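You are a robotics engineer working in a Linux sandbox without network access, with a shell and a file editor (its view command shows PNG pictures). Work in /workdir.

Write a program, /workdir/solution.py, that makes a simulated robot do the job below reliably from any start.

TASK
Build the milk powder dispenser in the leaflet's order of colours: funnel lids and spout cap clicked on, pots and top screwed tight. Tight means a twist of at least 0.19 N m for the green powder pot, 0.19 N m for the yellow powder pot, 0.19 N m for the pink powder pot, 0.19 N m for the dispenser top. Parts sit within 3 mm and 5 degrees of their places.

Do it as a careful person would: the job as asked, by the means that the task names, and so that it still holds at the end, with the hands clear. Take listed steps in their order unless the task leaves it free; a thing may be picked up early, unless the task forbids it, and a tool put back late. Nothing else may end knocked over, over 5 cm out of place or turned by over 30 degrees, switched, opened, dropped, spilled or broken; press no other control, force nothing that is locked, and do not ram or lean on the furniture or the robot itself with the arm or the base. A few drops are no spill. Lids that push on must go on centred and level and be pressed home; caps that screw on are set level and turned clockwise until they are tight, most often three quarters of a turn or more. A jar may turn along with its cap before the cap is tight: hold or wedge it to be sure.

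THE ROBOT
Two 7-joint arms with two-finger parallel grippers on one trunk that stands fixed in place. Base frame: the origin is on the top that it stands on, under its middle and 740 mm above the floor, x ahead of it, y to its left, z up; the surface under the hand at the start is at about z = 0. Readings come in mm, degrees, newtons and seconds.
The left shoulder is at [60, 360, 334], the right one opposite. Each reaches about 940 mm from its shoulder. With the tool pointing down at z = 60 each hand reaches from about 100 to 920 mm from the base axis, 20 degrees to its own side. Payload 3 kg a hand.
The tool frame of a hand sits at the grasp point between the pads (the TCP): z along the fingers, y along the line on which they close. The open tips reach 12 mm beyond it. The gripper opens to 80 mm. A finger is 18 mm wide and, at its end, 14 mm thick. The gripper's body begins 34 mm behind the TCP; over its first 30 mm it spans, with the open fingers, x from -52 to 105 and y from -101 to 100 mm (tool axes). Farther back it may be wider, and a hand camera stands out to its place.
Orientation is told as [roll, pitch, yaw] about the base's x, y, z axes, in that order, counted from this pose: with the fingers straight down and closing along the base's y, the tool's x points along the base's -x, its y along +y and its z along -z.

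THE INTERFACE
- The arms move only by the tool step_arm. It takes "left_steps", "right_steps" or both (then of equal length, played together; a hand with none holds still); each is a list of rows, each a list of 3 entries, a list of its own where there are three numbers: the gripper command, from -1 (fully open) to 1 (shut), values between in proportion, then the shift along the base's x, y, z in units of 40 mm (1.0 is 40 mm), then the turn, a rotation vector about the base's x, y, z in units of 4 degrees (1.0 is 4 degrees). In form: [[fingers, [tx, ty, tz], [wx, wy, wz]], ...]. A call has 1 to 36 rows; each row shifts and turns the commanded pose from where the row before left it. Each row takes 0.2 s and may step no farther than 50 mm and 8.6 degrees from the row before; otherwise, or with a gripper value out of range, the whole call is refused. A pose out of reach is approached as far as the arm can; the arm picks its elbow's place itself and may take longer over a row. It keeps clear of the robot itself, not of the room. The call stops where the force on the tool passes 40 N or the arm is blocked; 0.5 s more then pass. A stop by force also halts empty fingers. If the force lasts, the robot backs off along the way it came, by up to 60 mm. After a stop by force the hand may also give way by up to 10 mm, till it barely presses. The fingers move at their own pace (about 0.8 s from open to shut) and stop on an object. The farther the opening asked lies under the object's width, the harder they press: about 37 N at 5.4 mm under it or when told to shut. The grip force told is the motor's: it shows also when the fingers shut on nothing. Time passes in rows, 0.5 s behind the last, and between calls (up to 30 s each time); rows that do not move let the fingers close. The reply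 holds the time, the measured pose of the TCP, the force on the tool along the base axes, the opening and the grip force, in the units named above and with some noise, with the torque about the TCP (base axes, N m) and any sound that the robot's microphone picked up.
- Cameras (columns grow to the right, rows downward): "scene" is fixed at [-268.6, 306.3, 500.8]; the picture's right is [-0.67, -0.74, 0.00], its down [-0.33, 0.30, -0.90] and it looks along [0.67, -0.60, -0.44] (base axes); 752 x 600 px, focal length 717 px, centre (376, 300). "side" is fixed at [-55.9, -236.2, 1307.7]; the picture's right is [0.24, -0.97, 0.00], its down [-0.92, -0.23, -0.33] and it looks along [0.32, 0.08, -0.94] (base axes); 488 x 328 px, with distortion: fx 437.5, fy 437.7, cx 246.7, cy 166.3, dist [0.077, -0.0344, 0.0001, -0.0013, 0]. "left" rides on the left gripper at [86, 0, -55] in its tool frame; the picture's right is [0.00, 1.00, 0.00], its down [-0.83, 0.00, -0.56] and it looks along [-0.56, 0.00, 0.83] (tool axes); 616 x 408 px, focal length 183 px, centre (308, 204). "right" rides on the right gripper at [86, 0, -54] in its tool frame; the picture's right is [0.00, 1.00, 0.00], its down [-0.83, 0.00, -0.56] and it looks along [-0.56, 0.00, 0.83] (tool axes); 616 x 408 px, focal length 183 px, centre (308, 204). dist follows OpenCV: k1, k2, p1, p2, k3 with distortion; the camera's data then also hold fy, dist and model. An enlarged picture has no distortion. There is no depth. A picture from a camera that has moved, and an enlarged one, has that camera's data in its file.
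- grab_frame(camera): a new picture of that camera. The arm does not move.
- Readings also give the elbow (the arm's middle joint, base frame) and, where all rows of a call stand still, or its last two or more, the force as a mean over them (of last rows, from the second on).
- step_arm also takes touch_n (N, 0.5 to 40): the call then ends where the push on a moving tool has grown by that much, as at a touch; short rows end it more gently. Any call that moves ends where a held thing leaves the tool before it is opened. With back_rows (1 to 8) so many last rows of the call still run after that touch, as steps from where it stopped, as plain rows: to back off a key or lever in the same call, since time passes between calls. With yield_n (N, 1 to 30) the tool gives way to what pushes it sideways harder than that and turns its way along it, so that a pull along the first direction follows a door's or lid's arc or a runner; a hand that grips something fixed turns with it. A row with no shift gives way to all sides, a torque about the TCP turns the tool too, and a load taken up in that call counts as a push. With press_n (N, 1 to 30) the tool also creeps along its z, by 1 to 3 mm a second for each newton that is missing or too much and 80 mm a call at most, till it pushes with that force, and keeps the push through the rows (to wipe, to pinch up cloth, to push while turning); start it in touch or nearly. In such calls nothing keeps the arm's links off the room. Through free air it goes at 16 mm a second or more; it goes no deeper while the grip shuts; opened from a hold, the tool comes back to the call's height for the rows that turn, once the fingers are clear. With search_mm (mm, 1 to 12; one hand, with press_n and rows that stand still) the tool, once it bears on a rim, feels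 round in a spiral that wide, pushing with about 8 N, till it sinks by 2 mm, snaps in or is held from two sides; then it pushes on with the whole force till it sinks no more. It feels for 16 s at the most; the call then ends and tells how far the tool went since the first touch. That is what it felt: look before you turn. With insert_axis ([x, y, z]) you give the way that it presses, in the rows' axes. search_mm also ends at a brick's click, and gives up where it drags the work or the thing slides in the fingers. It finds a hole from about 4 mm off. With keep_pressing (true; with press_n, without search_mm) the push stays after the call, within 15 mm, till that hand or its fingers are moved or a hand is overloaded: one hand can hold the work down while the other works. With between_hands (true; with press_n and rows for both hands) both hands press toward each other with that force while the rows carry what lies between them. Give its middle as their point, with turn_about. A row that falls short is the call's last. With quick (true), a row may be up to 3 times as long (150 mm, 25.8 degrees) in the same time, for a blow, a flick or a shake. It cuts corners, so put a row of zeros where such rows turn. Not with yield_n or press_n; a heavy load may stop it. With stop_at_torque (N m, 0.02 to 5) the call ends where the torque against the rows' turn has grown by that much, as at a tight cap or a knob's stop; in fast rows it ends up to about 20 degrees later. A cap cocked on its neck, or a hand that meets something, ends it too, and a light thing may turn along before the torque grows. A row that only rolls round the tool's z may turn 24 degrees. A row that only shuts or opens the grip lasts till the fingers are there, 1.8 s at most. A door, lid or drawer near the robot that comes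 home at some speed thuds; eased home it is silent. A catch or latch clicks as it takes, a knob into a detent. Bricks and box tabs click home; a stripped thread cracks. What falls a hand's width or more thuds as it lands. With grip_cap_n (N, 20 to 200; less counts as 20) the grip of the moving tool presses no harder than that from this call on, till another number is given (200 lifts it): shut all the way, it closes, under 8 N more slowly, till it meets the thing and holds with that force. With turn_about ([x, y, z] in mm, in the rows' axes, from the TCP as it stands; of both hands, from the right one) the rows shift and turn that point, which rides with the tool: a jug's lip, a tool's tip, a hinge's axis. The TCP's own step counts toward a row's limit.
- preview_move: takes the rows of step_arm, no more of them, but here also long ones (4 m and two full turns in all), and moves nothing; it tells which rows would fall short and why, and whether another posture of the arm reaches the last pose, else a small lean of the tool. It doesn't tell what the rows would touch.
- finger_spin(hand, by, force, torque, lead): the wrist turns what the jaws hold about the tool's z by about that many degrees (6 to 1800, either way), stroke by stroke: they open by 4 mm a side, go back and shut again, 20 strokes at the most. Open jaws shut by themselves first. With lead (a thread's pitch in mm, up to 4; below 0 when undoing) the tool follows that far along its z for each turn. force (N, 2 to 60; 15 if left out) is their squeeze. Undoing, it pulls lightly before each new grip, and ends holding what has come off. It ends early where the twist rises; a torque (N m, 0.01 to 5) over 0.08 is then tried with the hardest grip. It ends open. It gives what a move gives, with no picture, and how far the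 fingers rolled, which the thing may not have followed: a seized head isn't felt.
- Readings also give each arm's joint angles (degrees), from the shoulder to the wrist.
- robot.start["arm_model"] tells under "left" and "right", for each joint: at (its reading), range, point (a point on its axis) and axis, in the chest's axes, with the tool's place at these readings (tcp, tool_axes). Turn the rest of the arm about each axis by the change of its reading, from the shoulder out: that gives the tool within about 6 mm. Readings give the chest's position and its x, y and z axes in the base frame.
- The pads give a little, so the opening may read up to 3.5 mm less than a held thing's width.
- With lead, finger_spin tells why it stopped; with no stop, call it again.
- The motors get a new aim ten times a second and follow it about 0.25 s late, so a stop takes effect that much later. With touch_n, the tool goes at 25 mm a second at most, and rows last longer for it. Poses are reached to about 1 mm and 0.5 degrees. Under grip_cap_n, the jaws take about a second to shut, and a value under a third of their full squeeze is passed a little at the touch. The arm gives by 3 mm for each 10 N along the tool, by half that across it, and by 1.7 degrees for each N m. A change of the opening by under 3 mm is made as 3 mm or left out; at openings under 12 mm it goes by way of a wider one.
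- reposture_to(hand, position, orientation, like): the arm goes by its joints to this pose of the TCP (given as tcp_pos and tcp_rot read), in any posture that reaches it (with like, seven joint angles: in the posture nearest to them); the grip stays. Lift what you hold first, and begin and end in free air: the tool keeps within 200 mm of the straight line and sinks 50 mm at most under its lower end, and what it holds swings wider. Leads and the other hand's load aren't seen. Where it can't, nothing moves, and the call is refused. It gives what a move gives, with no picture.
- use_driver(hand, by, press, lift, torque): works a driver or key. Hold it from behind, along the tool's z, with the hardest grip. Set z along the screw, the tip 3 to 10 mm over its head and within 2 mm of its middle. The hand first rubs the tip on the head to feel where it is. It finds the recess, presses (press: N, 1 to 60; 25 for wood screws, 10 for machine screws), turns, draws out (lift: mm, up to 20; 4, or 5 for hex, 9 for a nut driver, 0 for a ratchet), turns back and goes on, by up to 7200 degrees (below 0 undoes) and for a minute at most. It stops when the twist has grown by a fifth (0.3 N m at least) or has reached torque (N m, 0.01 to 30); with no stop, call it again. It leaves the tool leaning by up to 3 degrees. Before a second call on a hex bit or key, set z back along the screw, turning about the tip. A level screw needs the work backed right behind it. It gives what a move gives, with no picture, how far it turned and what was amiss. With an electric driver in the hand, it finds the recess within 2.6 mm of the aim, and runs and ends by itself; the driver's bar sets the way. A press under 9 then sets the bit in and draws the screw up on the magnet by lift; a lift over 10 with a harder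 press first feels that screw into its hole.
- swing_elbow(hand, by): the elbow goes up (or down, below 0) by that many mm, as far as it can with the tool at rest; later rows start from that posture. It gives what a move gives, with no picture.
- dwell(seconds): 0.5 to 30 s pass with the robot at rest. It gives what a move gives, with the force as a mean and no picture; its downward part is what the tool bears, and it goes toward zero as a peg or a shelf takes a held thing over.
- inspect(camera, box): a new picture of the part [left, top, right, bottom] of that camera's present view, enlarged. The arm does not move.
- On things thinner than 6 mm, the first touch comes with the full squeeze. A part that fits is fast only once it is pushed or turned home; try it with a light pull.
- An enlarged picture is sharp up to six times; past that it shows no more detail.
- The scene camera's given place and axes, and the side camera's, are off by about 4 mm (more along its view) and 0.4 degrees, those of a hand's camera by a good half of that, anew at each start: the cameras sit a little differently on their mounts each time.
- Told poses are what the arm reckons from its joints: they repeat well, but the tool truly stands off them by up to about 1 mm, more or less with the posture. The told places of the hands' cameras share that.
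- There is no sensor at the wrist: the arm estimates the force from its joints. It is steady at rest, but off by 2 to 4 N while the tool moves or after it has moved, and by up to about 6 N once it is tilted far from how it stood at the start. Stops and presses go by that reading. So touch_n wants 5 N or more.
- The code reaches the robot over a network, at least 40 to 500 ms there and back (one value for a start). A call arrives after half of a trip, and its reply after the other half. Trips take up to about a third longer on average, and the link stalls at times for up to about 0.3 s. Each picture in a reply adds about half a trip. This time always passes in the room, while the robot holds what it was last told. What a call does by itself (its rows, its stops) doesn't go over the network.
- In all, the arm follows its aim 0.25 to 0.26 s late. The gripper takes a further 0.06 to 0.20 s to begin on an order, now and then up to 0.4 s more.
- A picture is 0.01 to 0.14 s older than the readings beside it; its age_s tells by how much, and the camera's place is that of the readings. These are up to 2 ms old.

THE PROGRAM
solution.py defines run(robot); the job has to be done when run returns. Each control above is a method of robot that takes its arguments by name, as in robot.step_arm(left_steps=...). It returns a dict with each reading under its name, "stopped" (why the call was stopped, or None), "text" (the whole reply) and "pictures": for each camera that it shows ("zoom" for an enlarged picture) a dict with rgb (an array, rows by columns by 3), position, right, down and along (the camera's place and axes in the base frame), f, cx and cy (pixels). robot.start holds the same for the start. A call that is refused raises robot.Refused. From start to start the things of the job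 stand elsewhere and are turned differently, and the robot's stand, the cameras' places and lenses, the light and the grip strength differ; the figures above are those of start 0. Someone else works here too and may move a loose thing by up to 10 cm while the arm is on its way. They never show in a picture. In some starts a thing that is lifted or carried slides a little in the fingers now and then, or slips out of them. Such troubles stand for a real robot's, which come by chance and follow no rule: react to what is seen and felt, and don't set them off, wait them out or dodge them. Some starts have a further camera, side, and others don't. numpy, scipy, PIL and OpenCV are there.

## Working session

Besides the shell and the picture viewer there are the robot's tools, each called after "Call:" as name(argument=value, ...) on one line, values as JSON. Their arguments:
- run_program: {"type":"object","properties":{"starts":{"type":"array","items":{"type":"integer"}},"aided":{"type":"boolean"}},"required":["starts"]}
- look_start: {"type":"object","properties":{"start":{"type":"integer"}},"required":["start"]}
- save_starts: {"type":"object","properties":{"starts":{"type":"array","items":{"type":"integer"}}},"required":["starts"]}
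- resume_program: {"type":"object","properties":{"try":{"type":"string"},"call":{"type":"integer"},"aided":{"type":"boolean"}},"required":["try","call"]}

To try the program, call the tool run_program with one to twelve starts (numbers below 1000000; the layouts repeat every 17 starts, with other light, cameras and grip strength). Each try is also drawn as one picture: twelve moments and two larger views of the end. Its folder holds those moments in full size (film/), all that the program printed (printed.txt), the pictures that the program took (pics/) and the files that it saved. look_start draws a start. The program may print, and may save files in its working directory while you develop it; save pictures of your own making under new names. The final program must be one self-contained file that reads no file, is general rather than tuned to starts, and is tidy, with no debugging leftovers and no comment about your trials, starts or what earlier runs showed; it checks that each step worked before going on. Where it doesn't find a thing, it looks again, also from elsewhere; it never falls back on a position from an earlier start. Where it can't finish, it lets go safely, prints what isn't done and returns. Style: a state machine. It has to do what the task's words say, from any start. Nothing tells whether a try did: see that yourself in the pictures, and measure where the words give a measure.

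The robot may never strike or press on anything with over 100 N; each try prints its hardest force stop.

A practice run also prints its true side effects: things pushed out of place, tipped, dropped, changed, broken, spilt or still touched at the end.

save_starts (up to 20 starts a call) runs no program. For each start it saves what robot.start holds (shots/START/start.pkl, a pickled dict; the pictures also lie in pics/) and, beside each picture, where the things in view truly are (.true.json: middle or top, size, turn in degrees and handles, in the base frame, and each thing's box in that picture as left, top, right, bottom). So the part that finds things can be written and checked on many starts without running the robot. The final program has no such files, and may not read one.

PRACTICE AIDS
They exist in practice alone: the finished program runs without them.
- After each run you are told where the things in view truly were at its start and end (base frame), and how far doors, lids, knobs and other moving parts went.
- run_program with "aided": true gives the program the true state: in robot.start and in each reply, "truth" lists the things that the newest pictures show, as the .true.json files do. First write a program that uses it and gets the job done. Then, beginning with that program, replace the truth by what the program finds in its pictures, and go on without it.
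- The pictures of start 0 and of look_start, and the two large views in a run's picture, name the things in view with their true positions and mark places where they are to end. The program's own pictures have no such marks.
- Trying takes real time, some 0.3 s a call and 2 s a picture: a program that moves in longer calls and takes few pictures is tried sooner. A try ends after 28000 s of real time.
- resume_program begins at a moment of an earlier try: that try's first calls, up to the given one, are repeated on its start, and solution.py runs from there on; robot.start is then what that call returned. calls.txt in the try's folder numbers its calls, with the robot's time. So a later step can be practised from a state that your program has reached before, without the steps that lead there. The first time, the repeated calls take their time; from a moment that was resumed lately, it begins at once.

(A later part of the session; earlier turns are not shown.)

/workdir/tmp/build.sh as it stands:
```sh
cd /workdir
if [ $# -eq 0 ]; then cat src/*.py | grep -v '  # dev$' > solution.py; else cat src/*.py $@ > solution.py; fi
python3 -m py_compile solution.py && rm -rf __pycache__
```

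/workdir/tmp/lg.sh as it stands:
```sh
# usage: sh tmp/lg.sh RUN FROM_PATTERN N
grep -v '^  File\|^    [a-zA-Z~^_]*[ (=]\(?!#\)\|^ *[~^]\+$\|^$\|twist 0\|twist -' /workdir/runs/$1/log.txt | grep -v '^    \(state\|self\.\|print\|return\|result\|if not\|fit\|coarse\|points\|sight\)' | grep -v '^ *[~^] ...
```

Call:
run_program(starts=[34,35,36,37,38,39,40,41,42,44], aided=true)

```text
start 34: the program ran to its end; ended at 582 s after 350 calls; force stops 0; side effects: none; picture: runs/040_start34/film.png
truly, at the start (base frame, mm): blue powder pot middle [484.0, -239.0, 26.0], turned 4.0 degrees; blue funnel lid middle [213.0, 66.0, 12.0], turned -110.0 degrees; green powder pot middle [513.0, -356.0, 26.0], turned 35.0 degrees; green funnel lid middle [256.0, -172.0, 12.0], turned 108.0 degrees; yellow powder pot middle [170.0, -89.0, 26.0], turned -77.0 degrees; yellow funnel lid middle [423.0, -136.0, 12.0], turned 23.0 degrees; pink powder pot middle [336.0, -23.0, 26.0], turned -119.0 degrees; pink funnel lid middle [370.0, -408.0, 12.0], turned -148.0 degrees; spout cap middle [278.0, -360.0, 6.0], turned 124.0 degrees; dispenser top middle [312.0, -276.0, 14.0], turned 163.0 degrees; dispenser leaflet middle [505.0, 90.0, 133.0], turned -49.0 degrees
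truly, at the end (base frame, mm): blue powder pot middle [432.0, -231.0, 26.0], turned -124.0 degrees; blue funnel lid middle [432.0, -231.0, 58.0], turned 66.0 degrees; green powder pot middle [432.0, -231.0, 80.0], turned -142.0 degrees; green funnel lid middle [432.0, -231.0, 112.0], turned 22.0 degrees; yellow powder pot middle [432.0, -231.0, 134.0], turned 1.0 degrees; yellow funnel lid middle [422.0, -128.0, 12.0], turned 21.0 degrees; pink powder pot middle [336.0, -23.0, 26.0], turned -119.0 degrees; pink funnel lid middle [368.0, -407.0, 12.0], turned -148.0 degrees; spout cap middle [278.0, -360.0, 6.0], turned 124.0 degrees; dispenser top middle [308.0, -281.0, 14.0], turned 164.0 degrees; dispenser leaflet middle [505.0, 90.0, 133.0], turned -49.0 degrees
carry: INJECTED DROP
tighten: INJECTED DROP
RECOVERED

start 35: the program ran to its end; ended at 688 s after 412 calls; force stops 0; side effects: none; picture: runs/040_start35/film.png
truly, at the start (base frame, mm): blue powder pot middle [202.0, -92.0, 26.0], turned -131.0 degrees; blue funnel lid middle [310.0, -314.0, 12.0], turned 175.0 degrees; green powder pot middle [455.0, -479.0, 26.0], turned 62.0 degrees; green funnel lid middle [404.0, -169.0, 12.0], turned -51.0 degrees; yellow powder pot middle [58.0, 98.0, 26.0], turned -75.0 degrees; yellow funnel lid middle [176.0, -213.0, 12.0], turned 51.0 degrees; pink powder pot middle [517.0, -219.0, 26.0], turned 24.0 degrees; pink funnel lid middle [368.0, -408.0, 12.0], turned 152.0 degrees; spout cap middle [106.0, 38.0, 6.0], turned -113.0 degrees; dispenser top middle [247.0, 59.0, 14.0], turned 28.0 degrees; dispenser leaflet middle [498.0, 93.0, 133.0], turned -58.0 degrees
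truly, at the end (base frame, mm): blue powder pot middle [322.0, -121.0, 26.0], turned 163.0 degrees; blue funnel lid middle [322.0, -121.0, 58.0], turned -91.0 degrees; green powder pot middle [322.0, -121.0, 80.0], turned -126.0 degrees; green funnel lid middle [322.0, -121.0, 112.0], turned 141.0 degrees; yellow powder pot middle [322.0, -121.0, 134.0], turned -63.0 degrees; yellow funnel lid middle [170.0, -221.0, 12.0], turned 39.0 degrees; pink powder pot middle [517.0, -219.0, 26.0], turned 24.0 degrees; pink funnel lid middle [367.0, -407.0, 12.0], turned 151.0 degrees; spout cap middle [106.0, 38.0, 6.0], turned -113.0 degrees; dispenser top middle [247.0, 59.0, 14.0], turned 28.0 degrees; dispenser leaflet middle [498.0, 93.0, 133.0], turned -58.0 degrees
carry: INJECTED DROP
tighten: INJECTED DROP
grasp: the left fingers shut to 0.0 mm, not 57.0
grasp: the pile up to the green powder pot is not where it was
RECOVERED

start 36: the program ran to its end; ended at 704 s after 403 calls; force stops 0; side effects: none; picture: runs/040_start36/film.png
truly, at the start (base frame, mm): blue powder pot middle [154.0, -219.0, 26.0], turned 64.0 degrees; blue funnel lid middle [273.0, 65.0, 12.0], turned -50.0 degrees; green powder pot middle [476.0, -384.0, 26.0], turned -157.0 degrees; green funnel lid middle [262.0, -280.0, 12.0], turned -165.0 degrees; yellow powder pot middle [156.0, -10.0, 26.0], turned 64.0 degrees; yellow funnel lid middle [230.0, -173.0, 12.0], turned 56.0 degrees; pink powder pot middle [320.0, -66.0, 26.0], turned -3.0 degrees; pink funnel lid middle [436.0, -252.0, 12.0], turned -172.0 degrees; spout cap middle [73.0, -157.0, 6.0], turned -119.0 degrees; dispenser top middle [318.0, -213.0, 14.0], turned 46.0 degrees; dispenser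 leaflet middle [592.0, 16.0, 133.0], turned -54.0 degrees
truly, at the end (base frame, mm): blue powder pot middle [442.0, -121.0, 26.0], turned 45.0 degrees; blue funnel lid middle [442.0, -121.0, 58.0], turned 134.0 degrees; green powder pot middle [442.0, -121.0, 80.0], turned 78.0 degrees; green funnel lid middle [442.0, -121.0, 112.0], turned 10.0 degrees; yellow powder pot middle [442.0, -121.0, 134.0], turned 30.0 degrees; yellow funnel lid middle [230.0, -173.0, 12.0], turned 56.0 degrees; pink powder pot middle [320.0, -66.0, 26.0], turned -3.0 degrees; pink funnel lid middle [434.0, -254.0, 12.0], turned -172.0 degrees; spout cap middle [73.0, -157.0, 6.0], turned -119.0 degrees; dispenser top middle [318.0, -213.0, 14.0], turned 46.0 degrees; dispenser leaflet middle [592.0, 16.0, 133.0], turned -54.0 degrees
grasp: the right fingers shut to 0.0 mm, not 18.5
carry: INJECTED DROP
tighten: INJECTED DROP
RECOVERED

start 37: the program ran to its end; ended at 656 s after 393 calls; force stops 0; side effects: none; picture: runs/040_start37/film.png
truly, at the start (base frame, mm): blue powder pot middle [489.0, -266.0, 26.0], turned 75.0 degrees; blue funnel lid middle [229.0, 159.0, 12.0], turned 69.0 degrees; green powder pot middle [620.0, -551.0, 26.0], turned -151.0 degrees; green funnel lid middle [327.0, -251.0, 12.0], turned -62.0 degrees; yellow powder pot middle [127.0, -212.0, 26.0], turned 155.0 degrees; yellow funnel lid middle [201.0, -96.0, 12.0], turned -152.0 degrees; pink powder pot middle [424.0, -356.0, 26.0], turned 19.0 degrees; pink funnel lid middle [490.0, -472.0, 12.0], turned 84.0 degrees; spout cap middle [418.0, -178.0, 6.0], turned -39.0 degrees; dispenser top middle [142.0, 5.0, 14.0], turned -92.0 degrees; dispenser leaflet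 middle [536.0, -5.0, 133.0], turned -43.0 degrees
truly, at the end (base frame, mm): blue powder pot middle [482.0, -242.0, 26.0], turned 141.0 degrees; blue funnel lid middle [482.0, -242.0, 58.0], turned 9.0 degrees; green powder pot middle [482.0, -242.0, 80.0], turned -152.0 degrees; green funnel lid middle [482.0, -242.0, 112.0], turned -5.0 degrees; yellow powder pot middle [482.0, -242.0, 134.0], turned -102.0 degrees; yellow funnel lid middle [201.0, -96.0, 12.0], turned -152.0 degrees; pink powder pot middle [359.0, -119.0, 26.0], turned 23.0 degrees; pink funnel lid middle [490.0, -472.0, 12.0], turned 84.0 degrees; spout cap middle [417.0, -175.0, 6.0], turned -38.0 degrees; dispenser top middle [142.0, 5.0, 14.0], turned -92.0 degrees; dispenser leaflet middle [536.0, -5.0, 133.0], turned -43.0 degrees
grasp: the right hand was stopped: stopped in row 5 (right hand): the held thing left the 
tighten: INJECTED DROP
carry: INJECTED DROP
RECOVERED

start 38: the program ran to its end; ended at 779 s after 447 calls; force stops 0; side effects: none; picture: runs/040_start38/film.png
truly, at the start (base frame, mm): blue powder pot middle [41.0, -168.0, 26.0], turned 31.0 degrees; blue funnel lid middle [332.0, -184.0, 12.0], turned -180.0 degrees; green powder pot middle [290.0, -345.0, 26.0], turned -118.0 degrees; green funnel lid middle [130.0, -45.0, 12.0], turned 75.0 degrees; yellow powder pot middle [207.0, 217.0, 26.0], turned -27.0 degrees; yellow funnel lid middle [528.0, 117.0, 12.0], turned 130.0 degrees; pink powder pot middle [309.0, -97.0, 26.0], turned 115.0 degrees; pink funnel lid middle [231.0, -232.0, 12.0], turned -124.0 degrees; spout cap middle [415.0, -194.0, 6.0], turned -113.0 degrees; dispenser top middle [175.0, 49.0, 14.0],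 turned 106.0 degrees; dispenser leaflet middle [587.0, -245.0, 133.0], turned -87.0 degrees
truly, at the end (base frame, mm): blue powder pot middle [359.0, 160.0, 26.0], turned 127.0 degrees; blue funnel lid middle [359.0, 160.0, 58.0], turned 156.0 degrees; green powder pot middle [359.0, 160.0, 80.0], turned -156.0 degrees; green funnel lid middle [359.0, 160.0, 112.0], turned 103.0 degrees; yellow powder pot middle [359.0, 160.0, 134.0], turned 121.0 degrees; yellow funnel lid middle [528.0, 117.0, 12.0], turned 130.0 degrees; pink powder pot middle [362.0, -139.0, 26.0], turned 113.0 degrees; pink funnel lid middle [231.0, -232.0, 12.0], turned -124.0 degrees; spout cap middle [415.0, -194.0, 6.0], turned -113.0 degrees; dispenser top middle [175.0, 52.0, 14.0], turned 107.0 degrees; dispenser leaflet middle [587.0, -245.0, 133.0], turned -87.0 degrees
carry: INJECTED DROP
tighten: INJECTED DROP
RECOVERED

start 39: the program ran to its end; ended at 937 s after 512 calls; force stops 0; side effects: none; picture: runs/040_start39/film.png
truly, at the start (base frame, mm): blue powder pot middle [283.0, -322.0, 26.0], turned 49.0 degrees; blue funnel lid middle [167.0, -243.0, 12.0], turned 141.0 degrees; green powder pot middle [627.0, -363.0, 26.0], turned -107.0 degrees; green funnel lid middle [419.0, -248.0, 12.0], turned 138.0 degrees; yellow powder pot middle [142.0, 113.0, 26.0], turned -106.0 degrees; yellow funnel lid middle [169.0, -23.0, 12.0], turned 89.0 degrees; pink powder pot middle [401.0, -87.0, 26.0], turned -154.0 degrees; pink funnel lid middle [580.0, -263.0, 12.0], turned -61.0 degrees; spout cap middle [273.0, -108.0, 6.0], turned -106.0 degrees; dispenser top middle [321.0, -209.0, 14.0], turned -58.0 degrees; dispenser leaflet middle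 [493.0, 57.0, 133.0], turned -42.0 degrees
truly, at the end (base frame, mm): blue powder pot middle [402.0, -299.0, 26.0], turned 3.0 degrees; blue funnel lid middle [402.0, -299.0, 58.0], turned 129.0 degrees; green powder pot middle [402.0, -299.0, 80.0], turned 15.0 degrees; green funnel lid middle [402.0, -299.0, 112.0], turned -162.0 degrees; yellow powder pot middle [402.0, -299.0, 134.0], turned -76.0 degrees; yellow funnel lid middle [169.0, -23.0, 12.0], turned 89.0 degrees; pink powder pot middle [398.0, -91.0, 26.0], turned -151.0 degrees; pink funnel lid middle [580.0, -263.0, 12.0], turned -61.0 degrees; spout cap middle [279.0, -101.0, 6.0], turned -110.0 degrees; dispenser top middle [321.0, -209.0, 14.0], turned -58.0 degrees; dispenser leaflet middle [493.0, 57.0, 133.0], turned -42.0 degrees
carry: INJECTED DROP
grasp: the right fingers shut to 46.4 mm, not 54.0
turn_over: the left hand was stopped: stopped in row 1 (right hand): the held thing left t
tighten: the other hand cannot reach the lid
tighten: INJECTED DROP
RECOVERED

start 40: the program ran to its end; ended at 724 s after 402 calls; force stops 0; side effects: none; picture: runs/040_start40/film.png
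truly, at the start (base frame, mm): blue powder pot middle [346.0, -264.0, 26.0], turned 62.0 degrees; blue funnel lid middle [188.0, -156.0, 12.0], turned 41.0 degrees; green powder pot middle [437.0, -442.0, 26.0], turned -85.0 degrees; green funnel lid middle [292.0, -352.0, 12.0], turned -123.0 degrees; yellow powder pot middle [192.0, 84.0, 26.0], turned -165.0 degrees; yellow funnel lid middle [62.0, 180.0, 12.0], turned 125.0 degrees; pink powder pot middle [519.0, -294.0, 26.0], turned -1.0 degrees; pink funnel lid middle [645.0, -478.0, 12.0], turned -131.0 degrees; spout cap middle [264.0, -170.0, 6.0], turned 132.0 degrees; dispenser top middle [407.0, -172.0, 14.0], turned 86.0 degrees; dispenser leaflet middle [527.0, 7.0, 133.0], turned -44.0 degrees
truly, at the end (base frame, mm): blue powder pot middle [321.0, -79.0, 26.0], turned 136.0 degrees; blue funnel lid middle [321.0, -79.0, 58.0], turned -155.0 degrees; green powder pot middle [321.0, -79.0, 80.0], turned -118.0 degrees; green funnel lid middle [321.0, -79.0, 112.0], turned -97.0 degrees; yellow powder pot middle [321.0, -79.0, 134.0], turned -2.0 degrees; yellow funnel lid middle [62.0, 180.0, 12.0], turned 125.0 degrees; pink powder pot middle [519.0, -294.0, 26.0], turned -1.0 degrees; pink funnel lid middle [645.0, -478.0, 12.0], turned -131.0 degrees; spout cap middle [215.0, -224.0, 6.0], turned 117.0 degrees; dispenser top middle [407.0, -172.0, 14.0], turned 86.0 degrees; dispenser leaflet middle [527.0, 7.0, 133.0], turned -44.0 degrees
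carry: INJECTED DROP
tighten: INJECTED DROP
RECOVERED

start 41: the program ran to its end; ended at 776 s after 458 calls; force stops 0; side effects: none; picture: runs/040_start41/film.png
truly, at the start (base frame, mm): blue powder pot middle [240.0, -269.0, 26.0], turned -34.0 degrees; blue funnel lid middle [-114.0, 136.0, 12.0], turned 19.0 degrees; green powder pot middle [502.0, -185.0, 26.0], turned -9.0 degrees; green funnel lid middle [415.0, -331.0, 12.0], turned -6.0 degrees; yellow powder pot middle [152.0, 68.0, 26.0], turned 128.0 degrees; yellow funnel lid middle [300.0, -128.0, 12.0], turned 20.0 degrees; pink powder pot middle [299.0, -1.0, 26.0], turned -32.0 degrees; pink funnel lid middle [352.0, -207.0, 12.0], turned 136.0 degrees; spout cap middle [93.0, -202.0, 6.0], turned -15.0 degrees; dispenser top middle [194.0, -167.0, 14.0], turned 136.0 degrees; dispenser leaflet middle [592.0, 14.0, 133.0], turned -37.0 degrees
truly, at the end (base frame, mm): blue powder pot middle [408.0, -105.0, 26.0], turned -2.0 degrees; blue funnel lid middle [408.0, -105.0, 58.0], turned -90.0 degrees; green powder pot middle [408.0, -105.0, 80.0], turned -109.0 degrees; green funnel lid middle [408.0, -105.0, 112.0], turned -120.0 degrees; yellow powder pot middle [408.0, -105.0, 134.0], turned -105.0 degrees; yellow funnel lid middle [300.0, -128.0, 12.0], turned 20.0 degrees; pink powder pot middle [299.0, -1.0, 26.0], turned -32.0 degrees; pink funnel lid middle [352.0, -207.0, 12.0], turned 136.0 degrees; spout cap middle [93.0, -202.0, 6.0], turned -15.0 degrees; dispenser top middle [194.0, -167.0, 14.0], turned 136.0 degrees; dispenser leaflet middle [592.0, 14.0, 133.0], turned -37.0 degrees
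carry: INJECTED DROP
tighten: INJECTED DROP
grasp: the right fingers shut to 0.0 mm, not 18.5
RECOVERED

start 42: the program ran to its end; ended at 724 s after 450 calls; force stops 0; side effects: none; picture: runs/040_start42/film.png
truly, at the start (base frame, mm): blue powder pot middle [428.0, -190.0, 26.0], turned 136.0 degrees; blue funnel lid middle [123.0, 44.0, 12.0], turned 137.0 degrees; green powder pot middle [658.0, -294.0, 26.0], turned -72.0 degrees; green funnel lid middle [563.0, -376.0, 12.0], turned -155.0 degrees; yellow powder pot middle [41.0, 188.0, 26.0], turned -40.0 degrees; yellow funnel lid middle [223.0, -57.0, 12.0], turned 120.0 degrees; pink powder pot middle [342.0, -34.0, 26.0], turned 88.0 degrees; pink funnel lid middle [314.0, -164.0, 12.0], turned -87.0 degrees; spout cap middle [280.0, 124.0, 6.0], turned -98.0 degrees; dispenser top middle [122.0, -193.0, 14.0], turned -140.0 degrees; dispenser leaflet middle [560.0, 71.0, 133.0], turned -47.0 degrees
truly, at the end (base frame, mm): blue powder pot middle [429.0, -100.0, 26.0], turned 179.0 degrees; blue funnel lid middle [429.0, -100.0, 58.0], turned -67.0 degrees; green powder pot middle [429.0, -100.0, 80.0], turned -97.0 degrees; green funnel lid middle [429.0, -100.0, 112.0], turned 51.0 degrees; yellow powder pot middle [429.0, -100.0, 134.0], turned 99.0 degrees; yellow funnel lid middle [223.0, -57.0, 12.0], turned 120.0 degrees; pink powder pot middle [342.0, -34.0, 26.0], turned 88.0 degrees; pink funnel lid middle [314.0, -163.0, 12.0], turned -87.0 degrees; spout cap middle [280.0, 124.0, 6.0], turned -98.0 degrees; dispenser top middle [122.0, -193.0, 14.0], turned -140.0 degrees; dispenser leaflet middle [560.0, 71.0, 133.0], turned -47.0 degrees
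calibrate: the looks at the green funnel lid disagree
carry: INJECTED DROP
carry: the right hand was stopped: stopped in row 8 (right hand): the held thing left the 
tighten: INJECTED DROP
RECOVERED

start 44: the program ran to its end; ended at 746 s after 407 calls; force stops 0; side effects: none; picture: runs/040_start44/film.png
truly, at the start (base frame, mm): blue powder pot middle [288.0, 90.0, 26.0], turned 97.0 degrees; blue funnel lid middle [295.0, -195.0, 12.0], turned 71.0 degrees; green powder pot middle [488.0, -228.0, 26.0], turned 88.0 degrees; green funnel lid middle [408.0, -77.0, 12.0], turned -48.0 degrees; yellow powder pot middle [162.0, 151.0, 26.0], turned -85.0 degrees; yellow funnel lid middle [134.0, -63.0, 12.0], turned -148.0 degrees; pink powder pot middle [528.0, -473.0, 26.0], turned -22.0 degrees; pink funnel lid middle [380.0, -252.0, 12.0], turned -45.0 degrees; spout cap middle [227.0, -134.0, 6.0], turned -24.0 degrees; dispenser top middle [189.0, -247.0, 14.0], turned 33.0 degrees; dispenser leaflet middle [565.0, 49.0, 133.0], turned -47.0 degrees
truly, at the end (base frame, mm): blue powder pot middle [330.0, 13.0, 26.0], turned -55.0 degrees; blue funnel lid middle [330.0, 13.0, 58.0], turned -108.0 degrees; green powder pot middle [330.0, 13.0, 80.0], turned -66.0 degrees; green funnel lid middle [330.0, 13.0, 112.0], turned 12.0 degrees; yellow powder pot middle [330.0, 13.0, 134.0], turned -135.0 degrees; yellow funnel lid middle [134.0, -63.0, 12.0], turned -148.0 degrees; pink powder pot middle [470.0, -521.0, 26.0], turned -18.0 degrees; pink funnel lid middle [380.0, -252.0, 12.0], turned -45.0 degrees; spout cap middle [227.0, -134.0, 6.0], turned -24.0 degrees; dispenser top middle [189.0, -247.0, 14.0], turned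 33.0 degrees; dispenser leaflet middle [565.0, 49.0, 133.0], turned -47.0 degrees
grasp: the left hand was stopped: stopped in row 5 (left hand): the held thing left the to
tighten: INJECTED DROP
carry: the right arm did not arrive: stopped (right hand): the held thing left the tool; t
grasp: the right hand was stopped: stopped in row 5 (right hand): the held thing left the 
RECOVERED
```

```bash
cd /workdir; sh tmp/lg.sh 040_start35 'DROP stack' 200 190 | grep "pile" | head -14; echo; sh tmp/lg.sh 040_start36 'PLAN' 200 150 | grep -B5 -m1 "shut to"; echo; sh tmp/lg.sh 040_start41 'PLAN' 300 150 | grep -B5 -m1 "shut to"; echo; sh tmp/lg.sh 040_start39 'DROP blue' 60 170 | grep -v "cand.*cap\|scan" | head -24; sh tmp/lg.sh 040_start42 'PLAN' 300 150 | grep -B6 -m1 "disagree"; sh tmp/build.sh; awk 'length>125{print FILENAME": "FNR": "length}' solution.py; rm -rf tmp/src_041; cp -r src tmp/src_041; cp solution.py tmp/sol_041.py
```

```text
    cand #66 pile up to the green powder pot 3 [ 448. -146.   26.] -> [ 448. -158.   60.] rise 0 up [-0.4  -0.29  0.87] q 0.37 c 1266 s 0.64 true [ 240. -261.   29.] tilt 90 [ 225. -209.   2
    cand #66 pile up to the green powder pot 2 [ 448. -146.   26.] -> [ 445. -150.   40.] rise 0 up [-0.28 -0.33  0.9 ] q 0.52 c 1493 s 0.81 true [ 231. -230.   29.] tilt 90 [ 225. -209.   2
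    cand #67 pile up to the green powder pot 3 [ 226. -204.   26.] -> [ 230. -235.   29.] rise 0 up [-0.27  0.96  0.  ] q 0.61 c 3812 s 0.89 true [ 240. -261.   29.] tilt 90 [ 225. -209.   2
    cand #67 pile up to the green powder pot 2 [ 226. -204.   26.] -> [ 224. -213.   29.] rise 0 up [-0.29  0.96  0.  ] q 0.48 c 2169 s 0.87 true [ 231. -230.   29.] tilt 90 [ 225. -209.   2
    cand #69 pile up to the green powder pot 3 [ 224. -213.   26.] -> [ 230. -233.   29.] rise 0 up [-0.27  0.96  0.  ] q 0.68 c 3697 s 0.87 true [ 240. -261.   29.] tilt 90 [ 225. -209.   2
    cand #69 pile up to the green powder pot 2 [ 224. -213.   26.] -> [ 224. -211.   29.] rise 0 up [-0.27  0.96  0.  ] q 0.67 c 2253 s 0.86 true [ 231. -230.   29.] tilt 90 [ 225. -209.   2
[214] go_empty pile up to the green powder pot left score 3 lean 30 [ 238. -169.   96.] spot None
    lies #71 pile up to the green powder pot 3 [ 230. -233.   29.] -> [ 227. -208.   36.] rise 0 up [-0.23  0.96  0.15] q 0.55 c 0 s 1.00 true [ 240. -261.   29.] tilt 90 [ 225. -209.   29.]
[223] go_empty pile up to the green powder pot left score 15 lean 29 [ 235. -145.  108.] spot None
    lies #73 pile up to the green powder pot 3 [ 227. -208.   36.] -> [ 218. -187.   39.] rise 0 up [-0.15  0.97  0.21] q 0.08 c 0 s 1.00 true [ 324. -245.   29.] tilt 91 [ 284. -207.   29.]
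grasp: the pile up to the green powder pot is not where it was
[226] search pile up to the green powder pot right score 24 lean -0 [ 400. -330.  479.] spot None
    cand #75 pile up to the green powder pot 3 [ 278. -201.   26.] -> [ 302. -226.   29.] rise 0 up [-0.72  0.69  0.  ] q 0.60 c 3929 s 0.91 true [ 324. -245.   29.] tilt 91 [ 284. -207.   2
    cand #75 pile up to the green powder pot 2 [ 278. -201.   26.] -> [ 286. -210.   29.] rise 0 up [-0.71  0.7   0.  ] q 0.46 c 2258 s 0.90 true [ 300. -223.   29.] tilt 91 [ 284. -207.   2

[78] go_empty blue funnel lid right score 19 lean -0 [269.  66.  90.] spot None
  scan #37 right blulid [-0. -0.] yelpot [ 1. -0.]
  measure #38 blue funnel lid right err [-0.92 -0.06] z -0.9 q 0.69 tilt 0
   TRUTH MOVED blue funnel lid [273.0, 65.0, 12.0] [270.0, -6.0, 12.0] 0
   TRUTH MOVED blue funnel lid [270.0, -6.0, 12.0] [270.0, -12.0, 12.0] 0
grasp: the right fingers shut to 0.0 mm, not 18.5

[345] go_empty green funnel lid right score 18 lean -0 [ 417. -337.   91.] spot None
  scan #77 right grelid [ 1. -1.]
  measure #78 green funnel lid right err [ 0.36 -1.92] z 0.8 q 0.66 tilt 0
   TRUTH MOVED green funnel lid [415.0, -331.0, 12.0] [352.0, -334.0, 12.0] 0
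   TRUTH MOVED green funnel lid [352.0, -334.0, 12.0] [331.0, -335.0, 12.0] 0
grasp: the right fingers shut to 0.0 mm, not 18.5

  DROP blue funnel lid over spout cap [ 272.2  -108.74] [ 247.1  -126.32]
carry: INJECTED DROP
[108] search blue funnel lid right score 17 lean -0 [ 399. -330.  480.] spot None
    cand #39 blue funnel lid 1 [ 250. -120.   12.] -> [ 258. -116.   19.] rise 0 up [-0.2  -0.16  0.97] q 0.62 c 1457 s 0.94 true [ 257. -116.   18.] tilt 14
[113] search blue funnel lid left score 14 lean -0 [350.  90. 480.] spot None
    cand #41 blue funnel lid 1 [ 258. -117.   12.] -> [ 261. -112.   14.] rise 0 up [ 0.24  0.13 -0.96] q 0.64 c 1545 s 0.96 true [ 257. -116.   18.] tilt 14
[116] search blue funnel lid left score 21 lean -0 [350.  90. 480.] spot None
    cand #43 blue funnel lid 1 [ 256. -118.   12.] -> [ 262. -113.   13.] rise 0 up [ 0.13  0.07 -0.99] q 0.63 c 1440 s 0.94 true [ 257. -116.   18.] tilt 14
[122] go_empty blue funnel lid right score 16 lean -15 [ 276. -107.   90.] spot None
    cand #47 blue powder pot 1 [ 340. -291.   26.] -> [ 358. -316.   26.] rise 0 up [0. 0. 1.] q 0.36 c 0 s 1.00 true [ 361. -320.   26.] tilt 0
    cand #48 yellow powder pot 1 [162.  71.  26.] -> [146.  92.  26.] rise 0 up [0. 0. 1.] q 0.30 c 0 s 1.00 true [142. 113.  26.] tilt 0
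    lies #50 blue funnel lid 1 [ 262. -113.   13.] -> [ 258. -116.   13.] rise 0 up [ 0.16 -0.01 -0.99] q 0.67 c 0 s 1.00 true [ 257. -116.   18.] tilt 14
grasp: the right fingers shut to 46.4 mm, not 54.0
[133] go_empty blue funnel lid right score 19 lean -15 [ 273. -117.   90.] spot None
    cand #52 blue powder pot 1 [ 385. -358.   26.] -> [ 375. -340.   26.] rise 0 up [0. 0. 1.] q 0.27 c 0 s 1.00 true [ 361. -320.   26.] tilt 0
    cand #53 blue powder pot 1 [ 330. -298.   26.] -> [ 350. -306.   26.] rise 0 up [0. 0. 1.] q 0.20 c 0 s 1.00 true [ 361. -320.   26.] tilt 0
    cand #54 dispenser top 1 [353. -62.   6.] -> [371. -42.  14.] rise 0 up [0. 0. 1.] q 0.00 c 0 s 1.00 true [ 321. -209.   14.] tilt 0
    cand #55 dispenser top 1 [333. -88.  14.] -> [321. -83.  14.] rise 0 up [0. 0. 1.] q 0.06 c 0 s 1.00 true [ 321. -209.   14.] tilt 0
    lies #56 blue funnel lid 1 [ 258. -116.   13.] -> [ 257. -113.   13.] rise 0 up [ 0.18 -0.01 -0.98] q 0.68 c 0 s 1.00 true [ 258. -115.   18.] tilt 14
[149] turn_over blue funnel lid right score 7 lean 90 [ 400. -130.  290.] spot None
   call 155 step_arm ['stopped in row 1 (right hand): the held thing left the tool; the commanded pose is now the measured one']
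turn_over: the left hand was stopped: stopped in row 1 (right hand): the held thing left the tool; the commanded pose is now the measured one
[160] search blue funnel lid right score 17 lean -0 [ 400. -330.  480.] spot None
   TRUTH MOVED blue funnel lid [371.0, -55.0, 312.0] [360.0, -82.0, 386.0] 133
  scan #18 right grepot [ 1. -0.] grelid [31. 13.] pinlid [6. 0.]
[30] calibrate None right score 23 lean -0 [ 507. -402.   96.] spot None
  scan #21 right grepot [-2.  1.]
  measure #22 green funnel lid right err [ 8.15 -1.97] z 8.6 q 0.43 tilt 0
  measure #23 green funnel lid right err [9.16 5.63] z -14.2 q 0.40 tilt 0
  measure #24 green funnel lid right err [15.43 -3.93] z -7.6 q 0.12 tilt 0
calibrate: the looks at the green funnel lid disagree
solution.py: 1563: 128
```

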